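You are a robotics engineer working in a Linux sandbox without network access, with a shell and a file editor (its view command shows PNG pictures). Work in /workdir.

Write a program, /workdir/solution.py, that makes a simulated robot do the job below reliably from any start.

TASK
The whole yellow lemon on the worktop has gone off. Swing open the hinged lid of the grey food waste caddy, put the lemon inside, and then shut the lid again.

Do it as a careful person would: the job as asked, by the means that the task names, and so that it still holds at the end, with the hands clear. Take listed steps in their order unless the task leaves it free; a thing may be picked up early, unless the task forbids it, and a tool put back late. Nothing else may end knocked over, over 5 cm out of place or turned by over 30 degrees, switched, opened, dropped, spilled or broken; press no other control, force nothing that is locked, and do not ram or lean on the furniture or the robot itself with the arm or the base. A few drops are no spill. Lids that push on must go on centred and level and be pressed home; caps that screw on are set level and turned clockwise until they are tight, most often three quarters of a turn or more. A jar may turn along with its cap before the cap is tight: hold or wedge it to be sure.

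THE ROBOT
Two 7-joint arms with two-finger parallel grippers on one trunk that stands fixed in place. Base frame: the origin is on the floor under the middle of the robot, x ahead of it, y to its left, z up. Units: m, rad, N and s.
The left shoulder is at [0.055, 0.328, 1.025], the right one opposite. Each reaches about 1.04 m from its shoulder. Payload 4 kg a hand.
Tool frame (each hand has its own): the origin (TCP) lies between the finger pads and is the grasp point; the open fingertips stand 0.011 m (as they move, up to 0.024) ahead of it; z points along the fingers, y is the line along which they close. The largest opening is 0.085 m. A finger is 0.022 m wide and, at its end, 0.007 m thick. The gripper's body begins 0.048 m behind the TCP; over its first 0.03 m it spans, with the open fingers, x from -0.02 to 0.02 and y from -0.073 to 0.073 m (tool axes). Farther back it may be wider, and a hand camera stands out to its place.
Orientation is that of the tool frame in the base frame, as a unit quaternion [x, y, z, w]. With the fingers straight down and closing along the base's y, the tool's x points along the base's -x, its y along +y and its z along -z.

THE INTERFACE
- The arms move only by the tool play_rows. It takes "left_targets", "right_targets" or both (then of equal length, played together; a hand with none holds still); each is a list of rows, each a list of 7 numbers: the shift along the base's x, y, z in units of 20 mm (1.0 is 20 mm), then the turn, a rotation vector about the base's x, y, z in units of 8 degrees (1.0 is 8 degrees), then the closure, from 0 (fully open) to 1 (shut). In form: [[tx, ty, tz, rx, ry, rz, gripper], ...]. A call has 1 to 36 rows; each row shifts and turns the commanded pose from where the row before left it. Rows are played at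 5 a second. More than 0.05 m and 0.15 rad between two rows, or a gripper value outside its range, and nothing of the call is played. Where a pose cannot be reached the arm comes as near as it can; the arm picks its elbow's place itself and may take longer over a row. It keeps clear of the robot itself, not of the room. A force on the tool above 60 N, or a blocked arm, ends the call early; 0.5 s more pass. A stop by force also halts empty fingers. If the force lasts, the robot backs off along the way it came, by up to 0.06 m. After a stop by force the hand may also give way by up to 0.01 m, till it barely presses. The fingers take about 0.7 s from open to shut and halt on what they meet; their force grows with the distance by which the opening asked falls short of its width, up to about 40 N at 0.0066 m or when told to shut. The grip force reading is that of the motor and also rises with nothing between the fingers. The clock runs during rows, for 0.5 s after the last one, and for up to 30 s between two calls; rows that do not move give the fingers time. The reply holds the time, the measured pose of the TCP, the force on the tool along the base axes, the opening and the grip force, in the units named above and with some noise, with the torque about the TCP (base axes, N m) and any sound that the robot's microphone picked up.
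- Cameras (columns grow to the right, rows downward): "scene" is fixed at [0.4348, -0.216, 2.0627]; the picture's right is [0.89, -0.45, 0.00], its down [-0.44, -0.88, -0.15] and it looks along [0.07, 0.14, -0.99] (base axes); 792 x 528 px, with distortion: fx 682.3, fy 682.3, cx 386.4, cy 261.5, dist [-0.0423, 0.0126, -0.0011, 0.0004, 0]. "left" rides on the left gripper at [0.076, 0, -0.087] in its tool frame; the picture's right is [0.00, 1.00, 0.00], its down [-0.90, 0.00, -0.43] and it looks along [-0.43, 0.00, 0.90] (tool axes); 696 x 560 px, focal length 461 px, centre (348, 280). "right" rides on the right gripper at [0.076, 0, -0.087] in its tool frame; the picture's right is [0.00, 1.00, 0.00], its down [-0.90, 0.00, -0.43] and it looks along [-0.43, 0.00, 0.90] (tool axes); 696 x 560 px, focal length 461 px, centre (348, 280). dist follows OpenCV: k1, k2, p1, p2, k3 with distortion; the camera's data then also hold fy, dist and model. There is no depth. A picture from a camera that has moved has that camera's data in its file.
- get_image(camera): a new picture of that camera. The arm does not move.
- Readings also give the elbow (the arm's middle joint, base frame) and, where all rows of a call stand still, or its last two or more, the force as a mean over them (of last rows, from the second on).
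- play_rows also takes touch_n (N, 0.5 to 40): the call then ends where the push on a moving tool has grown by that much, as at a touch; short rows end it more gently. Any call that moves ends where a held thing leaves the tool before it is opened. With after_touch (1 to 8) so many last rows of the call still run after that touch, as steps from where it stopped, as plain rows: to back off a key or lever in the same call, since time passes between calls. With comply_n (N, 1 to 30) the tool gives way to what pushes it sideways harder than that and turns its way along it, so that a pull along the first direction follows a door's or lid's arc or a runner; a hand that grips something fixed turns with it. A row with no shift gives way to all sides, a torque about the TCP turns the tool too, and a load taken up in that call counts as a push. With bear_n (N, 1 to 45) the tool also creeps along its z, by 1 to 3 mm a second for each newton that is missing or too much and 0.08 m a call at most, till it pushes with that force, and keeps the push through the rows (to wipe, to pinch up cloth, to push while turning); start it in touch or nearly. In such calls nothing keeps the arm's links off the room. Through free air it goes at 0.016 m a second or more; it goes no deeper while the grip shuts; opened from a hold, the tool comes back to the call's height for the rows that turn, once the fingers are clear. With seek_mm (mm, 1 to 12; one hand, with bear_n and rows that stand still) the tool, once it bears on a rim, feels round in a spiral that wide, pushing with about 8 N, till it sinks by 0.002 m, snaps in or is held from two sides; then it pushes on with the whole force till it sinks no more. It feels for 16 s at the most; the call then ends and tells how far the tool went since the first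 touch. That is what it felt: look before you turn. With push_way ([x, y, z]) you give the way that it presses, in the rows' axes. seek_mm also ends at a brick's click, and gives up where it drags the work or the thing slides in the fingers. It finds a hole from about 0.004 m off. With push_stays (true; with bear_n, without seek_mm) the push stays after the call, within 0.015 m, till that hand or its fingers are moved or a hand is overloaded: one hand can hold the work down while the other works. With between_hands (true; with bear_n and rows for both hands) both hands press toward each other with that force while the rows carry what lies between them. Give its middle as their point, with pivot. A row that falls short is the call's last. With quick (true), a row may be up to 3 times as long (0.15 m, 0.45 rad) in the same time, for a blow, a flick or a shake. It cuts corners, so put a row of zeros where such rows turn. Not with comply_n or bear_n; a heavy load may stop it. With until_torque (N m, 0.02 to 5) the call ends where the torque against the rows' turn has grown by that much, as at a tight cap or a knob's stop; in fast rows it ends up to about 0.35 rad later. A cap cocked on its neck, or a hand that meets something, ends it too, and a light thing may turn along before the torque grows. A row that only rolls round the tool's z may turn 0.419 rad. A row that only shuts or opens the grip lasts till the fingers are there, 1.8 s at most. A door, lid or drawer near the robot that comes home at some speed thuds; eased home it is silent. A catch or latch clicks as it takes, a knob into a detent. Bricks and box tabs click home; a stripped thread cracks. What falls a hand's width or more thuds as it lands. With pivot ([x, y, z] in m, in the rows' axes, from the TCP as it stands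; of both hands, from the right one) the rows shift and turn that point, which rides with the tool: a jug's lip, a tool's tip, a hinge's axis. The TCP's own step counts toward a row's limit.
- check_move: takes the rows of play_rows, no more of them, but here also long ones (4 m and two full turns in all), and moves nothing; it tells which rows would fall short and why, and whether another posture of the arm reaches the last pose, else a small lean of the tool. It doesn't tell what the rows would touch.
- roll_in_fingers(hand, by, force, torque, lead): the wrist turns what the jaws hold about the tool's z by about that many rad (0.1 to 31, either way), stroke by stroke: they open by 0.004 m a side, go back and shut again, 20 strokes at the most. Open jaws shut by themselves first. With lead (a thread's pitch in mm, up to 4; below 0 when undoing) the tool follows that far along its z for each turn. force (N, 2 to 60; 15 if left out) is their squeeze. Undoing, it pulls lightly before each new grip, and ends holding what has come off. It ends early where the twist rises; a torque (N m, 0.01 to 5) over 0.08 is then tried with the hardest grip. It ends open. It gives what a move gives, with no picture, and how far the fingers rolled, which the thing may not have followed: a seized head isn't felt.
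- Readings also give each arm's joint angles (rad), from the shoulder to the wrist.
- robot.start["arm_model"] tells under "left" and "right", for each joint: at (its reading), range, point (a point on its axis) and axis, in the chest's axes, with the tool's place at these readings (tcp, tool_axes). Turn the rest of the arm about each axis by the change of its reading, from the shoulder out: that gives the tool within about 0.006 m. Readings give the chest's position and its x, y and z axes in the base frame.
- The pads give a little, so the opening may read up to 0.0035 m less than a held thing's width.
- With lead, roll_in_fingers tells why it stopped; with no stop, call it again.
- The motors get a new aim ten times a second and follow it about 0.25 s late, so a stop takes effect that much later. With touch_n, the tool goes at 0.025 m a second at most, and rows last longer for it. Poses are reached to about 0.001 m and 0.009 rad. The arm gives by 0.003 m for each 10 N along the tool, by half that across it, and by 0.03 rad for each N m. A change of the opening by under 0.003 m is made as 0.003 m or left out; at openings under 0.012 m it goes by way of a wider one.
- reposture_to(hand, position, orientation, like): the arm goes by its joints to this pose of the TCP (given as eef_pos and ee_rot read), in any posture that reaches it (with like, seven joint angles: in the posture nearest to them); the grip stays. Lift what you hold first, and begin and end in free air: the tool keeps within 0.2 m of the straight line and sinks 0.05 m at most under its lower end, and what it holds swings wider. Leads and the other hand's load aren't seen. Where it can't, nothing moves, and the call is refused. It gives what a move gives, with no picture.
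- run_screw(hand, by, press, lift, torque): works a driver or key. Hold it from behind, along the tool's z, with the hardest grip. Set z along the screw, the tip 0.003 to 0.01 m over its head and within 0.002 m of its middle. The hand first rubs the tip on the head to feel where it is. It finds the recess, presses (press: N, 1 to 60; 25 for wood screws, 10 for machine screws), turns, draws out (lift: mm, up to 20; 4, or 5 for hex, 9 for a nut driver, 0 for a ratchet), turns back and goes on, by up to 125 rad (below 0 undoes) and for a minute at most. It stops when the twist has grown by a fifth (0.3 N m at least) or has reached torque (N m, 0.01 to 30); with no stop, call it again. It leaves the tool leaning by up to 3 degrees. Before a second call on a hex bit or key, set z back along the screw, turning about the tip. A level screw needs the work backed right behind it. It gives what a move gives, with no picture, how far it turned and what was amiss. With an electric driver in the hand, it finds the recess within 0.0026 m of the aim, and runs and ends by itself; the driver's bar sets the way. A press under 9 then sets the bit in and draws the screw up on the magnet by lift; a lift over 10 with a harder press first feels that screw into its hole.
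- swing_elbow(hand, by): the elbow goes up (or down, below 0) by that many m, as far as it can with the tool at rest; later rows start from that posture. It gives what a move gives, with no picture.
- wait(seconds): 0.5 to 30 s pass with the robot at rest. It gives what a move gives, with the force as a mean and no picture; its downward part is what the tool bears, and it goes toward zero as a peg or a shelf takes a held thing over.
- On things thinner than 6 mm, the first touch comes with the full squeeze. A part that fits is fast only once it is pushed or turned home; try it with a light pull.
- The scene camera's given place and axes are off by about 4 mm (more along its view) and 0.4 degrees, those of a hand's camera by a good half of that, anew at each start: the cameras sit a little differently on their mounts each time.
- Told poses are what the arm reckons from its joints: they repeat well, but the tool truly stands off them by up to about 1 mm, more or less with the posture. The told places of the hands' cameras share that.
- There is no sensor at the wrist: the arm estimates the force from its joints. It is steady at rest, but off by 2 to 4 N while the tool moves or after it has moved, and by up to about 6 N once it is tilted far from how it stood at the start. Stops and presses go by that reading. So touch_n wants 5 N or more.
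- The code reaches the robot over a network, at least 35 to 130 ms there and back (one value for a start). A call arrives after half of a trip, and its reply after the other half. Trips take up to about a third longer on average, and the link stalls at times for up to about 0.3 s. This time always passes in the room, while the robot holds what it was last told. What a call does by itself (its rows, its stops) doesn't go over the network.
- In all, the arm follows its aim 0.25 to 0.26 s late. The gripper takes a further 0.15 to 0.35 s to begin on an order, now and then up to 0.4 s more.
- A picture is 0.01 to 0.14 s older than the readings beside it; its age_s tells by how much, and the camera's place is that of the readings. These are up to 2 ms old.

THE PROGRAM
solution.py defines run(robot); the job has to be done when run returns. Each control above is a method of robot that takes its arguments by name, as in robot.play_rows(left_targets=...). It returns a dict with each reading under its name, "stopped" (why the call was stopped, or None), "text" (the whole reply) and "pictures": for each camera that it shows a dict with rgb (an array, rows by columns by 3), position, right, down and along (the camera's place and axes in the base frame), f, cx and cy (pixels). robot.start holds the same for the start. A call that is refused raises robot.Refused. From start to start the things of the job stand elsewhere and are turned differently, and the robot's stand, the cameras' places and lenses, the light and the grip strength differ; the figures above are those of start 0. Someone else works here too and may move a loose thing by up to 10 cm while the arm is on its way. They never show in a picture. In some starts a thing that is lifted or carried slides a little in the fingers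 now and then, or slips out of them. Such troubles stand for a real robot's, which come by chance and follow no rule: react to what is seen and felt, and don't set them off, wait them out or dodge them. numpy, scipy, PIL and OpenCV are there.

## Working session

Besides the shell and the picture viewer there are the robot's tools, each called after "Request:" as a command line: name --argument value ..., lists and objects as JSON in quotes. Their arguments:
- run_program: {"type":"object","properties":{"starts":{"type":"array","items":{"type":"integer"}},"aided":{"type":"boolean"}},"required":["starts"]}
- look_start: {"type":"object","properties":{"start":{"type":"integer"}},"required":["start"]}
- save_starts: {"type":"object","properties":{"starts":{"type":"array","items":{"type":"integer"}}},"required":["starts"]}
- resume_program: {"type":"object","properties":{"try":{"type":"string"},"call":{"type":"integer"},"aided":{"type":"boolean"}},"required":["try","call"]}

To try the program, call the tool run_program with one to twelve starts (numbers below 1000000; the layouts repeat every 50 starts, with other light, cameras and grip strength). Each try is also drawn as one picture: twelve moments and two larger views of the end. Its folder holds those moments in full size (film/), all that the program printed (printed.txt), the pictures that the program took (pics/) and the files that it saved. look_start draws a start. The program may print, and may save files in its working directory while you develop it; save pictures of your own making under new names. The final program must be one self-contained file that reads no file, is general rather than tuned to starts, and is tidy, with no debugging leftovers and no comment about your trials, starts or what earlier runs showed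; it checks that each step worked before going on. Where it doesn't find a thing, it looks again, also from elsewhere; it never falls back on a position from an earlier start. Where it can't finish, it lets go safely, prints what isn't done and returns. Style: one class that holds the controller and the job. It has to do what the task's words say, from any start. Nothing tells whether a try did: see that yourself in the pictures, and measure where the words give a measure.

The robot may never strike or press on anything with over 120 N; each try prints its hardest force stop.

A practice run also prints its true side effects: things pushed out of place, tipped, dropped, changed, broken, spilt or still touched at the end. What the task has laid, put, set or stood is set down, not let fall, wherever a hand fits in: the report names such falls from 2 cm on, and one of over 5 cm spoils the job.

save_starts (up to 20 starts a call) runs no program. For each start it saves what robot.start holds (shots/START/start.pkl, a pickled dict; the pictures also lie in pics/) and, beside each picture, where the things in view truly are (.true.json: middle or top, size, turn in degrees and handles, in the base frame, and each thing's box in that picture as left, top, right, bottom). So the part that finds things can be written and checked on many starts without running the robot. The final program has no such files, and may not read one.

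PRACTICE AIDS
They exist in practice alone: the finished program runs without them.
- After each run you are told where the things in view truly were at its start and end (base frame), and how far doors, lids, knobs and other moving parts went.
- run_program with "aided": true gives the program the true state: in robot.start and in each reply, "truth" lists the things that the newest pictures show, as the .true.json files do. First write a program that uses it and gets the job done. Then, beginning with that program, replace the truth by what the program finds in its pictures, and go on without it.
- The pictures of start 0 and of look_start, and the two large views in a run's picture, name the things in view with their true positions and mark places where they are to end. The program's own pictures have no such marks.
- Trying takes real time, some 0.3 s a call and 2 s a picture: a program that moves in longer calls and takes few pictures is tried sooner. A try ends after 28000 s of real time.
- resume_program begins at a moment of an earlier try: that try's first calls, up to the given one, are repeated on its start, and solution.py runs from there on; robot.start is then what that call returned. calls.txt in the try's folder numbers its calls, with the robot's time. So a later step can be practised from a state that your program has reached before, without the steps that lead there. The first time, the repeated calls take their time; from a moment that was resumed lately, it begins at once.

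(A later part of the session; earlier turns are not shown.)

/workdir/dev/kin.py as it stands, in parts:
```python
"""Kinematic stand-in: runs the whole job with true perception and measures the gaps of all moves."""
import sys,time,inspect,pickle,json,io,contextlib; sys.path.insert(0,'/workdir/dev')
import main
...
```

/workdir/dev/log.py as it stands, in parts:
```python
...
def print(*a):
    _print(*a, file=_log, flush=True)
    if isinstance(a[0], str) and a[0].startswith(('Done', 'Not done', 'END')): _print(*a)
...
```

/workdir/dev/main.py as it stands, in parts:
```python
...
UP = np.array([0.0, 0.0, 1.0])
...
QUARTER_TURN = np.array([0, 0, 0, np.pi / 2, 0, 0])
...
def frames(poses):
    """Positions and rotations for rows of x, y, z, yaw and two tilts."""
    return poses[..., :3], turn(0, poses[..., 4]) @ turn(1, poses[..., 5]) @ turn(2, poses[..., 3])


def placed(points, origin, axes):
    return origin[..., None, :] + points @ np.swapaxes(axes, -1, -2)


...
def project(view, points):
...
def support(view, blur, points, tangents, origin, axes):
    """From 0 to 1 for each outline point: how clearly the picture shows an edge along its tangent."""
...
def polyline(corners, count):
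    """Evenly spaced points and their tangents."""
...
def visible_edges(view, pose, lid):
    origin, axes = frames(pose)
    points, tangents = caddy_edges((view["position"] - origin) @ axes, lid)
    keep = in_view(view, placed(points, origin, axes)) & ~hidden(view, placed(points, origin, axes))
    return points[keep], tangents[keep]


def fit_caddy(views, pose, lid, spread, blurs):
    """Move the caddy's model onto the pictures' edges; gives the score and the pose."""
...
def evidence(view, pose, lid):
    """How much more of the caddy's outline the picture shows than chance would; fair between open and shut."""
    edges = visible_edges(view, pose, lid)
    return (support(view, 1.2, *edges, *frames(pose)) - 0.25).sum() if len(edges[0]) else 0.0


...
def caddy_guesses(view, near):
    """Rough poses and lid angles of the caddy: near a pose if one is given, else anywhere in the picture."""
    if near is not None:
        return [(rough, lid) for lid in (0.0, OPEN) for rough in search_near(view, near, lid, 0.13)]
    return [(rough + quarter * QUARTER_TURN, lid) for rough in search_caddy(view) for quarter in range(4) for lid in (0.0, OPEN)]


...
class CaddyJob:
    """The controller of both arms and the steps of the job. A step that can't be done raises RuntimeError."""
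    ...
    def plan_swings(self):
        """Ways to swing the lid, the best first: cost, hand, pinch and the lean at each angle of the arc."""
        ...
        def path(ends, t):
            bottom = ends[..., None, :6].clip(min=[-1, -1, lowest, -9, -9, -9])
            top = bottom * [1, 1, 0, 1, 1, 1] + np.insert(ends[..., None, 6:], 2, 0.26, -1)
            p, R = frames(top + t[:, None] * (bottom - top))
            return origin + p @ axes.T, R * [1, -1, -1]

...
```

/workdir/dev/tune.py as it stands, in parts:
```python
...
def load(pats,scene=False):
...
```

```bash
cd /workdir; mkdir -p /tmp/old && cp dev/main_v11.py /tmp/old/main.py && sed "s#sys.path.insert(0,'/workdir/dev')#sys.path.insert(0,'/tmp/old')#" dev/kin.py > /tmp/old/kin.py && OMP_NUM_THREADS=1 python /tmp/old/kin.py 31 32 real | cut -c1-260; python - <<'EOF'
import sys,pickle,numpy as np
sys.path.insert(0,'/workdir/dev'); from main import *
L=pickle.load(open('/workdir/dev/layouts.pkl','rb'))
j=CaddyJob.__new__(CaddyJob); j.caddy,j.inward,j.front=L[31][:3]; print(L[31])
for x in (.68,.70,.71,.72,.73,.74,.75):
    j.caddy=np.array([x,.06,.9,np.radians(67),0,0]); p=j.plan_swings()[0]
    print(x,'%.1f'%p[0],p[1],np.round(p[2],3),np.degrees(p[3][[0,-1]]))
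EOF
```

```text
31 L31 caddy caddy [0.75 0.06]   67 lemon [0.78 0.4 ] Not done: open the lid, put the lemon inside, shut the lid (the lid's tab can't be held). {'reach follow<reach_tab<swing_once<swing_lid': 7, 'reach follow<back_off<swing_once<swing_lid': 7} 
runs 1 not done 1 with hits 0
(array([0.678     , 0.023     , 0.9       , 1.17326227, 0.        ,
       0.        ]), array([1., 0., 0.]), np.float64(0.553), array([0.777, 0.399, 0.928]), np.float64(-1.3521273809209546))
0.68 5.2 right [-0.009 -0.122  1.   ] [40.  0.]
0.7 6.2 right [-0.009 -0.122  1.   ] [40.   2.5]
0.71 6.9 right [-0.009 -0.122  1.   ] [42.5  2.5]
0.72 7.8 right [-0.009 -0.122  1.   ] [42.5  5. ]
0.73 9.4 right [-0.009 -0.244  1.   ] [40.  5.]
0.74 10.3 right [-0.009 -0.244  1.   ] [42.5  7.5]
0.75 12.6 right [-0.009 -0.244  1.   ] [42.5  7.5]
```

```bash
cd /workdir; cp dev/main.py solution.py; diff dev/main_v11.py solution.py; md5sum solution.py
```

```text
337c337
<     if len(points) < 20:
---
>     if not len(points):
454a455
>         self.dragged = 0.0
794a796,797
>                     # A camera that hangs right over the shut lid sees too little of the caddy.
>                     costs[0] += 1.5 * (flip < 0) * (degrees > -25)
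918a922
>                 and self.confirm(views + [self.look(hand)])
943,944c947,950
<             held = self.follow(hand, p[1:-1], R[1:-1], step=0.01) and self.follow(hand, p[-1], R[-1], step=0.001)
<             held = held and self.holds_tab(hand)
---
>             held = self.follow(hand, p[1:-1], R[1:-1], step=0.01)
>         if held:
>             shift = 0.0 if goal else self.draw_back(hand)
>             held = self.follow(hand, p[-1] + shift, R[-1], step=0.001) and self.holds_tab(hand)
948c954,967
<         return held and self.travel(hand, *self.viewpoint(hand, *self.aim[hand])) and self.survey(self.look(hand)) < 0.045
---
>         before, axes = frames(self.caddy)
>         seen = held and self.travel(hand, *self.viewpoint(hand, *self.aim[hand])) and self.survey(self.look(hand)) < 0.045
>         if seen and goal:
>             self.dragged += (before - self.caddy[:3]) @ axes[:, 0]
>         return seen
> 
>     def draw_back(self, hand):
>         """By its nearly shut lid, draw the light caddy back as far as the opening dragged it; gives the shift."""
>         p, R = self.aim[hand]
>         if self.dragged > 0.004:
>             self.follow(hand, p + min(self.dragged, 0.03) * turn(2, self.caddy[3])[:, 0], R, step=0.003)
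>         shift, self.dragged = self.aim[hand][0] - p, 0.0
>         self.caddy = self.caddy + np.r_[shift[:2], np.zeros(4)]
>         return shift
c6d826f25f8fcc0d0e9a55a0d91c36c9  solution.py
```

Request:
run_program --starts '[364,381,371,359,365,380,382,383,385,386,387,389]' --aided false

```text
start 364: the program ran to its end; ended at 185 s after 73 calls; force stops 0; side effects: none; picture: runs/056_start364/film.png
truly, at the start (base frame, m): food waste caddy lid middle [0.557, -0.277, 1.095], turned to -0.0 degrees (shut 0.0, open 108.0); lemon middle [0.528, 0.035, 0.928]; food waste caddy middle [0.557, -0.276, 0.994], turned -1.0 degrees; food waste caddy handle middle [0.558, -0.182, 1.053], turned to -94.0 degrees (shut -94.0, open 94.0); sponge middle [0.825, -0.34, 0.914]
truly, at the end (base frame, m): food waste caddy lid middle [0.558, -0.272, 1.095], turned to -0.0 degrees (shut 0.0, open 108.0); lemon middle [0.584, -0.291, 0.932]; food waste caddy middle [0.558, -0.271, 0.994], turned -1.0 degrees
truly, parts that move: food waste caddy lid turns from 0 (shut) to 108 (open) degrees: -0 at the start, -0 to 108 on the way, -0 at the end; food waste caddy handle turns from -94 (shut) to 94 (open) degrees: -94 at the start, -94 to -94 on the way, -94 at the end; pause button slides from 3 (shut) to 0 (open) mm: -0 at the start, -0 to -0 on the way, -0 at the end; spray rocker turns from 12 (shut) to 0 (open) degrees: 0 at the start, 0 to 0 on the way, 0 at the end; spray head slides from 0 (shut) to 150 (open) mm: -0 at the start, -0 to -0 on the way, -0 at the end
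Done: the lemon lies in the caddy and the lid is shut.

start 381: the program ran to its end; ended at 196 s after 78 calls; force stops 0; side effects: none; picture: runs/056_start381/film.png
truly, at the start (base frame, m): food waste caddy lid middle [0.678, 0.024, 1.095], turned to -0.0 degrees (shut 0.0, open 108.0); lemon middle [0.777, 0.399, 0.928]; food waste caddy middle [0.678, 0.023, 0.994], turned 157.0 degrees; food waste caddy handle middle [0.642, -0.063, 1.053], turned to -94.0 degrees (shut -94.0, open 94.0)
truly, at the end (base frame, m): food waste caddy lid middle [0.675, 0.022, 1.095], turned to -0.0 degrees (shut 0.0, open 108.0); lemon middle [0.668, 0.023, 0.932]; food waste caddy middle [0.675, 0.021, 0.994], turned 159.0 degrees
truly, parts that move: food waste caddy lid turns from 0 (shut) to 108 (open) degrees: -0 at the start, -0 to 108 on the way, -0 at the end; food waste caddy handle turns from -94 (shut) to 94 (open) degrees: -94 at the start, -94 to -94 on the way, -94 at the end; spray rocker turns from 12 (shut) to 0 (open) degrees: 0 at the start, 0 to 0 on the way, 0 at the end; pause button slides from 3 (shut) to 0 (open) mm: -0 at the start, -0 to -0 on the way, -0 at the end; spray head slides from 0 (shut) to 150 (open) mm: -0 at the start, -0 to -0 on the way, -0 at the end; tap spout turns from -29 (shut) to 75 (open) degrees: -29.3 at the start, -29.3 to -29.3 on the way, -29.3 at the end; toaster browning dial turns from 0 (shut) to 250 (open) degrees: 100 at the start, 100 to 100 on the way, 100 at the end; strainer knob slides from 0 (shut) to 4 (open) mm: 0 at the start, 0 to 0 on the way, 0 at the end
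Done: the lemon lies in the caddy and the lid is shut.

start 371: the program ran to its end; ended at 215 s after 83 calls; force stops 0; side effects: none; picture: runs/056_start371/film.png
truly, at the start (base frame, m): food waste caddy lid middle [0.641, -0.155, 1.095], turned to -0.0 degrees (shut 0.0, open 108.0); lemon middle [0.689, 0.331, 0.928]; food waste caddy middle [0.64, -0.154, 0.994], turned 48.0 degrees; food waste caddy handle middle [0.571, -0.091, 1.053], turned to -94.0 degrees (shut -94.0, open 94.0)
truly, at the end (base frame, m): food waste caddy lid middle [0.633, -0.216, 1.095], turned to -0.0 degrees (shut 0.0, open 108.0); lemon middle [0.648, -0.164, 0.932]; food waste caddy middle [0.632, -0.215, 0.994], turned 44.0 degrees
truly, parts that move: food waste caddy lid turns from 0 (shut) to 108 (open) degrees: -0 at the start, -0 to 108 on the way, -0 at the end; food waste caddy handle turns from -94 (shut) to 94 (open) degrees: -94 at the start, -94 to -94 on the way, -94 at the end; spray rocker turns from 12 (shut) to 0 (open) degrees: 0 at the start, 0 to 0 on the way, 0 at the end; spray head slides from 0 (shut) to 150 (open) mm: -0 at the start, -0 to -0 on the way, -0 at the end; pause button slides from 3 (shut) to 0 (open) mm: -0 at the start, -0 to -0 on the way, -0 at the end; strainer knob slides from 0 (shut) to 4 (open) mm: 0 at the start, 0 to 0 on the way, 0 at the end
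Done: the lemon lies in the caddy and the lid is shut.

start 359: the program ran to its end; ended at 188 s after 76 calls; force stops 0; side effects: none; picture: runs/056_start359/film.png
truly, at the start (base frame, m): food waste caddy lid middle [0.672, -0.411, 1.096], turned to -0.0 degrees (shut 0.0, open 108.0); lemon middle [0.632, 0.069, 0.928]
truly, at the end (base frame, m): food waste caddy lid middle [0.668, -0.41, 1.095], turned to -0.0 degrees (shut 0.0, open 108.0); lemon middle [0.643, -0.42, 0.932]
truly, parts that move: food waste caddy lid turns from 0 (shut) to 108 (open) degrees: -0 at the start, -0 to 108 on the way, -0 at the end; food waste caddy handle turns from -94 (shut) to 94 (open) degrees: -94 at the start, -94 to -94 on the way, -94 at the end; spray rocker turns from 12 (shut) to 0 (open) degrees: 0 at the start, 0 to 0 on the way, 0 at the end; spray head slides from 0 (shut) to 150 (open) mm: -0 at the start, -0 to -0 on the way, -0 at the end
Done: the lemon lies in the caddy and the lid is shut.

start 365: the program ran to its end; ended at 350 s after 169 calls; force stops 0; side effects: none; picture: runs/056_start365/film.png
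truly, at the start (base frame, m): food waste caddy lid middle [0.555, -0.265, 1.095], turned to -0.0 degrees (shut 0.0, open 108.0); lemon middle [0.503, 0.32, 0.928]; food waste caddy middle [0.555, -0.264, 0.994], turned 22.0 degrees; food waste caddy handle middle [0.519, -0.177, 1.053], turned to -94.0 degrees (shut -94.0, open 94.0)
truly, at the end (base frame, m): food waste caddy lid middle [0.569, -0.283, 1.095], turned to -0.0 degrees (shut 0.0, open 108.0); lemon middle [0.503, 0.32, 0.928]; food waste caddy middle [0.569, -0.282, 0.994], turned 23.0 degrees
truly, parts that move: food waste caddy lid turns from 0 (shut) to 108 (open) degrees: -0 at the start, -0 to -0 on the way, -0 at the end; food waste caddy handle turns from -94 (shut) to 94 (open) degrees: -94 at the start, -94 to -94 on the way, -94 at the end; spray rocker turns from 12 (shut) to 0 (open) degrees: 0 at the start, 0 to 0 on the way, 0 at the end; spray head slides from 0 (shut) to 150 (open) mm: -0 at the start, -0 to -0 on the way, -0 at the end
Not done: open the lid, put the lemon inside, shut the lid (the lid's tab can't be held).

start 380: the program ran to its end; ended at 194 s after 72 calls; force stops 0; side effects: none; picture: runs/056_start380/film.png
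truly, at the start (base frame, m): food waste caddy lid middle [0.64, -0.064, 1.095], turned to -0.0 degrees (shut 0.0, open 108.0); lemon middle [0.568, 0.283, 0.928]; food waste caddy middle [0.64, -0.063, 0.994], turned -2.0 degrees; food waste caddy handle middle [0.644, 0.031, 1.053], turned to -94.0 degrees (shut -94.0, open 94.0)
truly, at the end (base frame, m): food waste caddy lid middle [0.638, -0.063, 1.095], turned to -0.0 degrees (shut 0.0, open 108.0); lemon middle [0.659, -0.052, 0.932]; food waste caddy middle [0.638, -0.062, 0.994], turned -2.0 degrees
truly, parts that move: food waste caddy lid turns from 0 (shut) to 108 (open) degrees: -0 at the start, -0 to 108 on the way, -0 at the end; food waste caddy handle turns from -94 (shut) to 94 (open) degrees: -94 at the start, -94 to -94 on the way, -94 at the end; spray head slides from 0 (shut) to 150 (open) mm: -0 at the start, -0 to -0 on the way, -0 at the end; spray rocker turns from 12 (shut) to 0 (open) degrees: 0 at the start, 0 to 0 on the way, 0 at the end; pause button slides from 3 (shut) to 0 (open) mm: -0 at the start, -0 to -0 on the way, -0 at the end
Done: the lemon lies in the caddy and the lid is shut.

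start 382: the program ran to its end; ended at 175 s after 70 calls; force stops 0; side effects: none; picture: runs/056_start382/film.png
truly, at the start (base frame, m): food waste caddy lid middle [0.667, -0.011, 1.095], turned to -0.0 degrees (shut 0.0, open 108.0); lemon middle [0.57, 0.232, 0.928]; food waste caddy middle [0.667, -0.012, 0.994], turned -161.0 degrees; food waste caddy handle middle [0.697, -0.101, 1.053], turned to -94.0 degrees (shut -94.0, open 94.0)
truly, at the end (base frame, m): food waste caddy lid middle [0.668, -0.014, 1.095], turned to -0.0 degrees (shut 0.0, open 108.0); food waste caddy middle [0.668, -0.015, 0.994], turned -161.0 degrees
truly, parts that move: food waste caddy lid turns from 0 (shut) to 108 (open) degrees: -0 at the start, -0 to 108 on the way, -0 at the end; food waste caddy handle turns from -94 (shut) to 94 (open) degrees: -94 at the start, -94 to -94 on the way, -94 at the end; spray rocker turns from 12 (shut) to 0 (open) degrees: 0 at the start, 0 to 0 on the way, 0 at the end; pause button slides from 3 (shut) to 0 (open) mm: -0 at the start, -0 to -0 on the way, -0 at the end; spray head slides from 0 (shut) to 150 (open) mm: -0 at the start, -0 to -0 on the way, -0 at the end; strainer knob slides from 0 (shut) to 4 (open) mm: 0 at the start, 0 to 0 on the way, 0 at the end; tap spout turns from -29 (shut) to 75 (open) degrees: -29.3 at the start, -29.3 to -29.3 on the way, -29.3 at the end
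Done: the lemon lies in the caddy and the lid is shut.

start 383: the program ran to its end; ended at 235 s after 90 calls; force stops 0; side effects: none; picture: runs/056_start383/film.png
truly, at the start (base frame, m): food waste caddy lid middle [0.674, -0.373, 1.096], turned to -0.0 degrees (shut 0.0, open 108.0); lemon middle [0.578, 0.086, 0.928]; food waste caddy middle [0.676, -0.374, 0.995], turned -171.0 degrees
truly, at the end (base frame, m): food waste caddy lid middle [0.674, -0.374, 1.096], turned to -0.0 degrees (shut 0.0, open 108.0); lemon middle [0.668, -0.37, 0.933]
truly, parts that move: food waste caddy lid turns from 0 (shut) to 108 (open) degrees: -0 at the start, -0 to 108 on the way, -0 at the end; food waste caddy handle turns from -94 (shut) to 94 (open) degrees: -94 at the start, -94 to -94 on the way, -94 at the end
Done: the lemon lies in the caddy and the lid is shut.

start 385: the program ran to its end; ended at 188 s after 71 calls; force stops 0; side effects: none; picture: runs/056_start385/film.png
truly, at the start (base frame, m): food waste caddy lid middle [0.658, -0.293, 1.095], turned to -0.0 degrees (shut 0.0, open 108.0); lemon middle [0.553, 0.344, 0.928]; food waste caddy middle [0.658, -0.292, 0.994], turned -10.0 degrees; food waste caddy handle middle [0.675, -0.2, 1.053], turned to -94.0 degrees (shut -94.0, open 94.0)
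truly, at the end (base frame, m): food waste caddy lid middle [0.656, -0.293, 1.095], turned to -0.0 degrees (shut 0.0, open 108.0); lemon middle [0.703, -0.311, 0.932]
truly, parts that move: food waste caddy lid turns from 0 (shut) to 108 (open) degrees: -0 at the start, -0 to 108 on the way, -0 at the end; food waste caddy handle turns from -94 (shut) to 94 (open) degrees: -94 at the start, -94 to -94 on the way, -94 at the end; spray rocker turns from 12 (shut) to 0 (open) degrees: 0 at the start, 0 to 0 on the way, 0 at the end; pause button slides from 3 (shut) to 0 (open) mm: -0 at the start, -0 to -0 on the way, -0 at the end
Done: the lemon lies in the caddy and the lid is shut.

start 386: the program ran to its end; ended at 172 s after 70 calls; force stops 0; side effects: none; picture: runs/056_start386/film.png
truly, at the start (base frame, m): food waste caddy lid middle [0.672, -0.261, 1.095], turned to -0.0 degrees (shut 0.0, open 108.0); lemon middle [0.624, 0.246, 0.928]; food waste caddy middle [0.673, -0.26, 0.994], turned -45.0 degrees; food waste caddy handle middle [0.739, -0.194, 1.053], turned to -94.0 degrees (shut -94.0, open 94.0)
truly, at the end (base frame, m): food waste caddy lid middle [0.672, -0.261, 1.095], turned to -0.0 degrees (shut 0.0, open 108.0); lemon middle [0.656, -0.273, 0.932]; food waste caddy middle [0.672, -0.26, 0.994], turned -46.0 degrees
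truly, parts that move: food waste caddy lid turns from 0 (shut) to 108 (open) degrees: -0 at the start, -0 to 108 on the way, -0 at the end; food waste caddy handle turns from -94 (shut) to 94 (open) degrees: -94 at the start, -94 to -94 on the way, -94 at the end
Done: the lemon lies in the caddy and the lid is shut.

start 387: the program ran to its end; ended at 187 s after 73 calls; force stops 0; side effects: none; picture: runs/056_start387/film.png
truly, at the start (base frame, m): food waste caddy lid middle [0.604, -0.199, 1.095], turned to -0.0 degrees (shut 0.0, open 108.0); lemon middle [0.602, 0.315, 0.928]; food waste caddy middle [0.604, -0.2, 0.994], turned 166.0 degrees; food waste caddy handle middle [0.582, -0.291, 1.053], turned to -94.0 degrees (shut -94.0, open 94.0)
truly, at the end (base frame, m): food waste caddy lid middle [0.603, -0.2, 1.095], turned to -0.0 degrees (shut 0.0, open 108.0); lemon middle [0.632, -0.225, 0.932]; food waste caddy middle [0.603, -0.201, 0.994], turned 167.0 degrees
truly, parts that move: food waste caddy lid turns from 0 (shut) to 108 (open) degrees: -0 at the start, -0 to 108 on the way, -0 at the end; food waste caddy handle turns from -94 (shut) to 94 (open) degrees: -94 at the start, -94 to -94 on the way, -94 at the end; spray rocker turns from 12 (shut) to 0 (open) degrees: 0 at the start, 0 to 0 on the way, 0 at the end; pause button slides from 3 (shut) to 0 (open) mm: -0 at the start, -0 to -0 on the way, -0 at the end; spray head slides from 0 (shut) to 150 (open) mm: -0 at the start, -0 to -0 on the way, -0 at the end
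Done: the lemon lies in the caddy and the lid is shut.

start 389: the program ran to its end; ended at 198 s after 75 calls; force stops 0; side effects: none; picture: runs/056_start389/film.png
truly, at the start (base frame, m): food waste caddy lid middle [0.59, -0.077, 1.095], turned to -0.0 degrees (shut 0.0, open 108.0); lemon middle [0.681, 0.135, 0.928]; food waste caddy middle [0.591, -0.077, 0.994], turned -103.0 degrees; food waste caddy handle middle [0.682, -0.099, 1.053], turned to -94.0 degrees (shut -94.0, open 94.0)
truly, at the end (base frame, m): food waste caddy lid middle [0.594, -0.077, 1.095], turned to -0.0 degrees (shut 0.0, open 108.0); lemon middle [0.61, -0.082, 0.932]; food waste caddy middle [0.595, -0.077, 0.994], turned -104.0 degrees
truly, parts that move: food waste caddy lid turns from 0 (shut) to 108 (open) degrees: -0 at the start, -0 to 108 on the way, -0 at the end; food waste caddy handle turns from -94 (shut) to 94 (open) degrees: -94 at the start, -94 to -94 on the way, -94 at the end; pause button slides from 3 (shut) to 0 (open) mm: -0 at the start, -0 to -0 on the way, -0 at the end; spray rocker turns from 12 (shut) to 0 (open) degrees: 0 at the start, 0 to 0 on the way, 0 at the end; spray head slides from 0 (shut) to 150 (open) mm: -0 at the start, -0 to -0 on the way, -0 at the end; tap spout turns from -29 (shut) to 75 (open) degrees: -29.3 at the start, -29.3 to -29.3 on the way, -29.3 at the end; strainer knob slides from 0 (shut) to 4 (open) mm: 0 at the start, 0 to 0 on the way, 0 at the end
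Done: the lemon lies in the caddy and the lid is shut.
```

View /workdir/runs/056_start365/film.png

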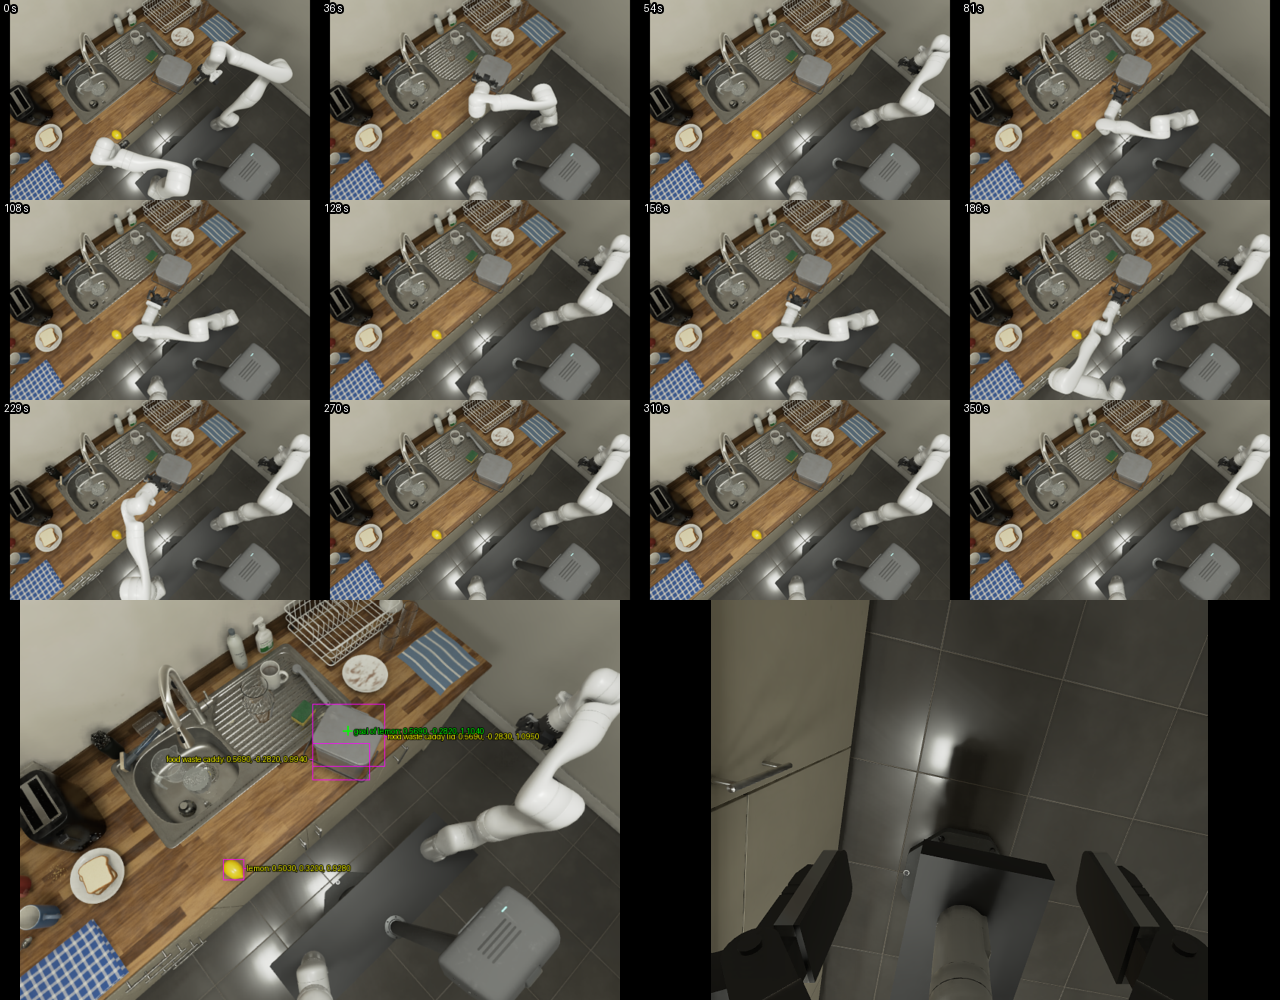

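```bash
cd /workdir; ls runs/056_start365/pics | grep png | tr '\n' ' '; head -50 runs/056_start365/calls.txt | tr '\n' ';'
```

```text
000_left.png 000_right.png 000_scene.png 007_scene.png 010_right.png 012_right.png 020_scene.png 023_right.png 025_right.png 027_right.png 030_right.png 032_right.png 034_right.png 045_scene.png 049_right.png 051_right.png 054_right.png 056_right.png 058_right.png 060_right.png 070_scene.png 073_right.png 075_right.png 077_right.png 079_right.png 081_right.png 084_right.png 092_scene.png 096_left.png 099_left.png 101_left.png 104_left.png 106_left.png 108_left.png 122_scene.png 126_left.png 129_left.png 131_left.png 133_left.png 135_left.png 138_left.png 152_scene.png 156_left.png 159_left.png 161_left.png 163_left.png 165_left.png 167_left.png 176_scene.png 179_left.png 181_left.png 183_left.png 186_left.png 188_left.png 190_left.png 199_scene.png 1 1.7 s play_rows;2 10.1 s reposture_to;3 11.4 s play_rows;4 20.2 s reposture_to;5 20.3 s get_image;6 35.9 s play_rows;7 35.9 s get_image;8 39.2 s play_rows;9 39.2 s get_image;10 40.6 s play_rows;11 42.5 s play_rows;12 43.9 s play_rows;13 49.0 s play_rows;14 53.7 s play_rows;15 53.8 s get_image;16 65.1 s play_rows;17 65.1 s get_image;18 68.2 s play_rows;19 68.3 s get_image;20 69.4 s play_rows;21 69.5 s get_image;22 70.8 s play_rows;23 70.8 s get_image;24 72.2 s play_rows;25 72.3 s get_image;26 74.2 s play_rows;27 74.2 s get_image;28 76.2 s play_rows;29 77.8 s play_rows;30 79.3 s play_rows;31 81.2 s play_rows;32 82.6 s play_rows;33 87.3 s play_rows;34 91.4 s play_rows;35 91.5 s get_image;36 101.7 s play_rows;37 103.8 s swing_elbow;38 103.9 s get_image;39 106.5 s play_rows;40 106.6 s get_image;41 107.7 s play_rows;42 107.8 s get_image;43 109.0 s play_rows;44 109.0 s get_image;45 110.2 s play_rows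;46 110.3 s get_image;47 112.3 s play_rows;48 112.4 s get_image;49 114.3 s play_rows;50 115.7 s play_rows;
```

```bash
cd /workdir; python - <<'EOF'
import cv2, numpy as np
d='runs/056_start365/pics/'
N=('010_right','012_right','023_right','025_right','034_right','049_right','096_left','099_left')
ims=[cv2.imread(d+n+'.png') for n in N]
s=cv2.imread(d+'007_scene.png')[60:280,330:603]; ims.append(cv2.resize(s,(696,560),interpolation=cv2.INTER_CUBIC))
for im,n in zip(ims,N+('scene',)): cv2.putText(im,n,(5,25),0,.8,(0,255,0),2)
cv2.imwrite('dev/z.png',cv2.resize(np.vstack([np.hstack(ims[i:i+3]) for i in (0,3,6)]),None,fx=.72,fy=.72))
EOF
```

```text
(no output)
```

View /workdir/dev/z.png

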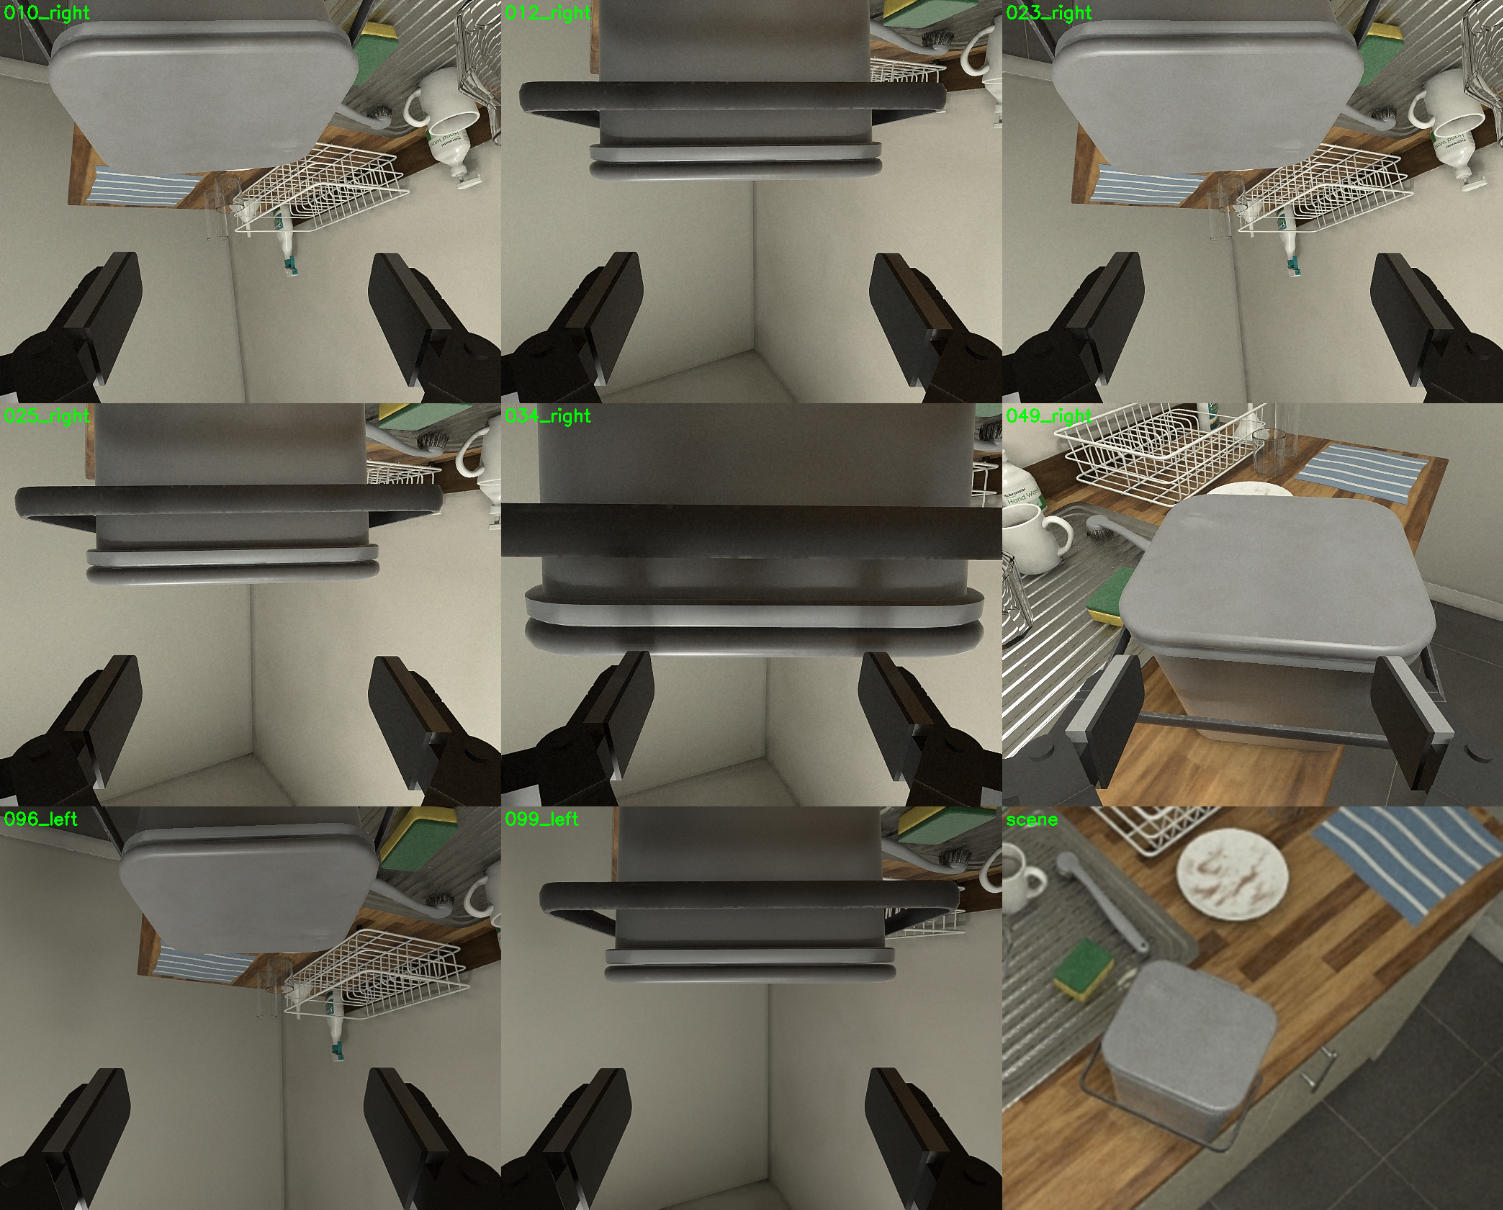

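```bash
cd /workdir; cat > dev/o1.py <<'EOF'
import sys,json,numpy as np
sys.path.insert(0,'dev'); from main import *
np.set_printoptions(precision=3,suppress=True,linewidth=200)
def load(p):
    v=json.load(open(p+'.json')); v={k:(np.array(x) if k in('position','right','down','along') else x) for k,x in v.items()}
    v['rgb']=cv2.imread(p+'.png')[...,::-1].copy(); return v
if __name__=='__main__':
    d='runs/056_start365/pics/'
    v=load(d+'007_scene')
    fits=[(v,fit_caddy([v],r,l,.008,(3,1.5,.8))[1],l) for r,l in caddy_guesses(v,None)]
    for f in sorted(fits,key=lambda f:-evidence(*f))[:6]: print('%.1f'%evidence(*f),f[1],f[2])
    T=np.array([.555,-.264,.9,np.radians(22-90),0,0]); ims=[]
    for n in ('007_scene','010_right','012_right','023_right','025_right','049_right','096_left','099_left'):
        v=load(d+n); o=[]
        for P in (T,T+2*QUARTER_TURN):
            p=fit_caddy([v],P,0,.006,(3,1.5,.8))[1]; o.append('%.1f (%d) %s'%(evidence(v,p,0),len(visible_edges(v,p,0)[0]),p[[0,1,3]]))
            if n in('007_scene','010_right','049_right'):
                im=v['rgb'][...,::-1].copy(); k=1; off=0
                if 'scene' in n: im=cv2.resize(im[140:280,400:574],None,fx=4,fy=4,interpolation=cv2.INTER_CUBIC); k=4; off=np.array([400,140])-.375
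                e=visible_edges(v,p,0); s=support(v,1.2,*e,*frames(p))
                for q,x in zip(project(v,placed(e[0],*frames(p))),s): cv2.circle(im,tuple(int(a) for a in (q-off)*k),2,(0,int(255*min(1,2*x)),int(255*(1-min(1,2*x)))),-1)
                ims.append(im)
        print(n,*o)
    cv2.imwrite('dev/z.png',cv2.resize(np.vstack([np.hstack(ims[0::2]),np.hstack(ims[1::2])]),None,fx=.85,fy=.85))
EOF
OMP_NUM_THREADS=1 python dev/o1.py
```

```text
71.0 [ 0.549 -0.261  0.9    5.107 -0.001 -0.001] 0.0
70.9 [ 0.55  -0.263  0.9    1.944 -0.     0.   ] 0.0
32.2 [ 0.553 -0.266  0.9    1.952 -0.    -0.001] 1.8849555921538759
25.1 [ 0.536 -0.254  0.9    3.52  -0.     0.   ] 0.0
23.6 [ 0.308 -0.794  0.9    1.572 -0.    -0.001] 0.0
23.5 [ 0.308 -0.794  0.9    1.57  -0.001  0.   ] 0.0
007_scene 71.0 (224) [ 0.549 -0.261 -1.178] 71.0 (236) [ 0.55  -0.262  1.945]
010_right 37.3 (148) [ 0.558 -0.263 -1.187] 34.3 (170) [ 0.56  -0.269  1.97 ]
012_right 28.7 (111) [ 0.56  -0.268 -1.168] 28.1 (98) [ 0.56  -0.267  1.98 ]
023_right 36.2 (147) [ 0.558 -0.263 -1.183] 32.9 (170) [ 0.559 -0.267  1.97 ]
025_right 29.0 (111) [ 0.559 -0.268 -1.19 ] 29.7 (98) [ 0.561 -0.268  2.012]
049_right 42.1 (206) [ 0.559 -0.271 -1.173] 43.4 (192) [ 0.559 -0.271  1.972]
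096_left 36.6 (147) [ 0.558 -0.265 -1.16 ] 35.5 (168) [ 0.558 -0.267  1.985]
099_left 75.9 (215) [ 0.561 -0.293 -1.099] 83.6 (206) [ 0.56  -0.27   1.976]
```

View /workdir/dev/z.png

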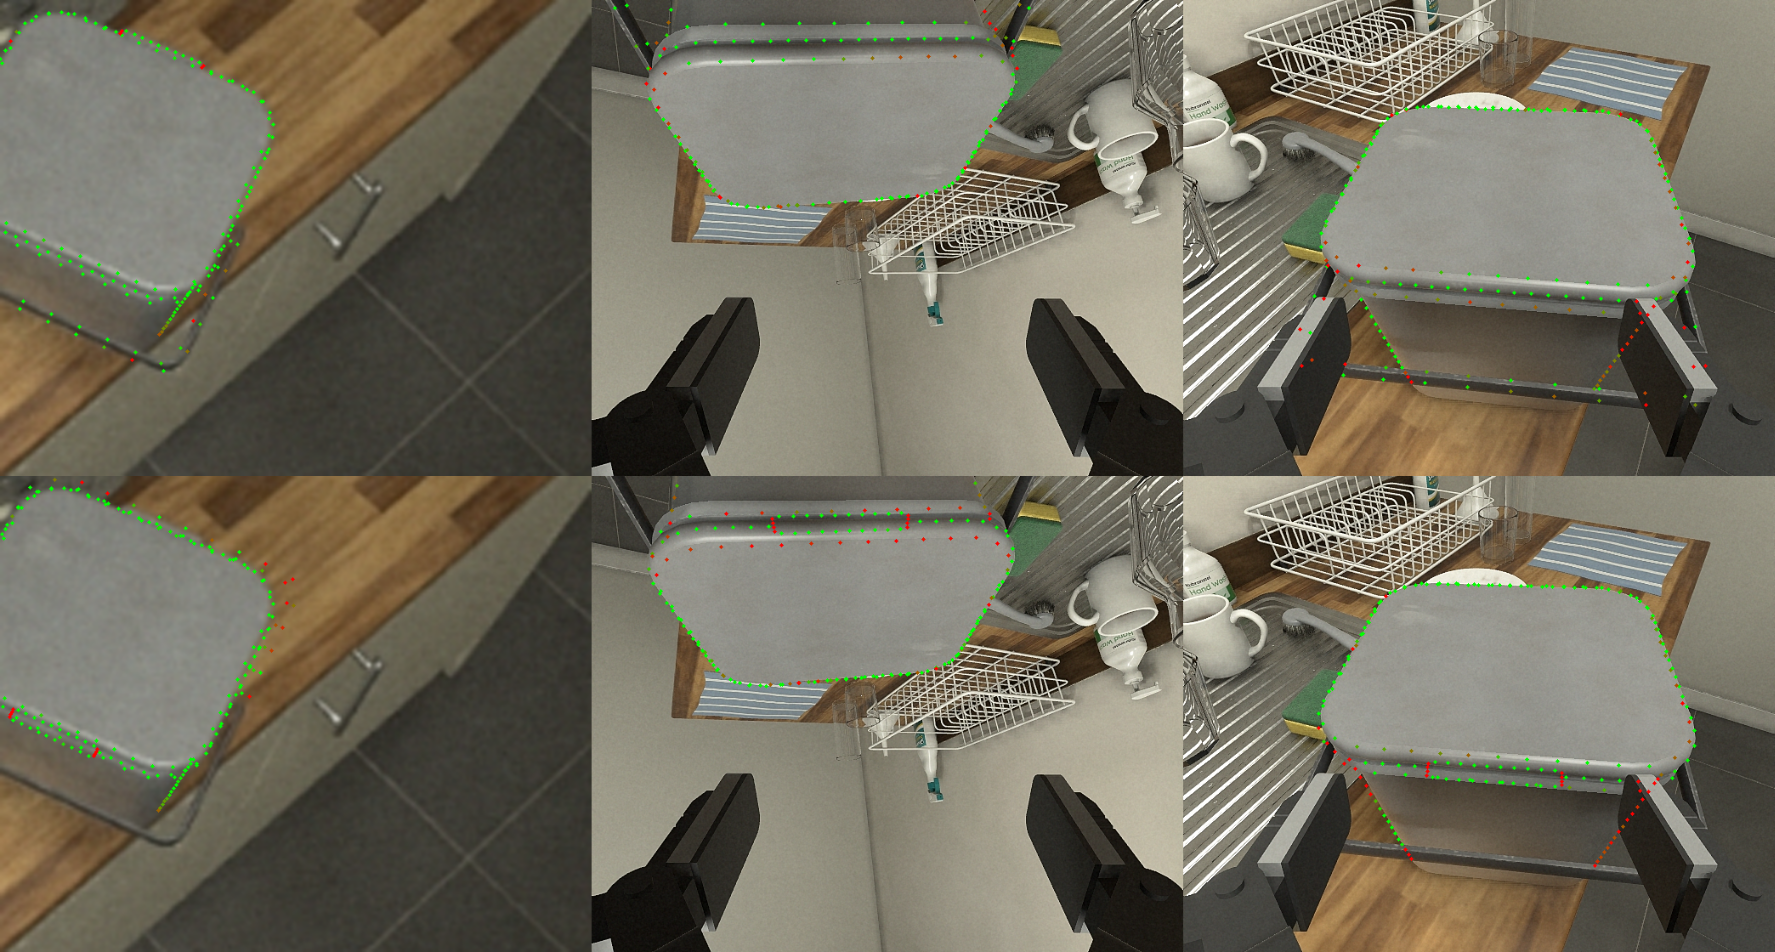

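```bash
cd /workdir; ls shots | wc -l; python - <<'EOF'
import json,glob
f=sorted(glob.glob('shots/0/pics/*scene*.true.json'))[0]
T=json.load(open(f))
for t in (T if isinstance(T,list) else T.get('things',T)):
    if 'caddy' in str(t)[:60]: print(t)
EOF
cat > dev/o2.py <<'EOF'
import sys; sys.path.insert(0,'dev'); from o1 import *
d='runs/056_start365/pics/'
V=[load(d+n) for n in ('010_right','012_right','023_right','025_right','027_right')]
T=np.array([.555,-.264,.9,np.radians(22-90),0,0])
p=fit_caddy(V,T,0,.003,(3,1.5,.8))[1]; print(p)
ims=[]
for v in (V[1],V[4],load(d+'049_right'),load(d+'096_left')):
    q=fit_caddy([v],p,0,.003,(3,1.5,.8))[1]
    im=v['rgb'][...,::-1].copy(); im=(255*(im/255.)**.6).astype(np.uint8)
    bail=np.array([(0,0.115,0.164),(-0.116,0.115,0.152),(-0.127,0.104,0.152)]); pts,_=polyline(np.vstack([bail,bail[::-1]*[1,-1,1]]),100)
    for dz,c in ((0,(0,255,255)),(.006,(0,0,255)),(-.006,(255,0,0))):
        for u in project(v,placed(pts+dz*UP,*frames(q))): cv2.circle(im,tuple(int(a) for a in u),1,c,-1)
    ims.append(im)
cv2.imwrite('dev/z.png',np.vstack([np.hstack(ims[:2]),np.hstack(ims[2:])]))
EOF
OMP_NUM_THREADS=1 python dev/o2.py
```

```text
50
{'name': 'food waste caddy lid', 'centre': [0.578, -0.186, 1.095], 'handles': [[0.666, -0.139, 1.093]], 'moves': 'turns', 'axis': [0.47, -0.88, 0.0], 'pivot': [0.493, -0.231, 1.089], 'now': -0.0, 'shut_open': [0.0, 108.0], 'box': [375, 220, 555, 396]}
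{'name': 'food waste caddy', 'centre': [0.577, -0.186, 0.994], 'size': [0.216, 0.19, 0.188], 'yaw': 118.0, 'tilt': 0, 'foot_top_z': [0.9, 1.088]}
{'name': 'food waste caddy handle', 'centre': [0.494, -0.23, 1.053], 'handles': [[0.465, -0.245, 1.051]], 'moves': 'turns', 'axis': [-0.47, 0.88, 0.0], 'pivot': [0.577, -0.186, 1.06], 'now': -94.0, 'shut_open': [-94.0, 94.0], 'box': [349, 261, 530, 424]}
[ 0.559 -0.268  0.903 -1.186  0.006  0.001]
```

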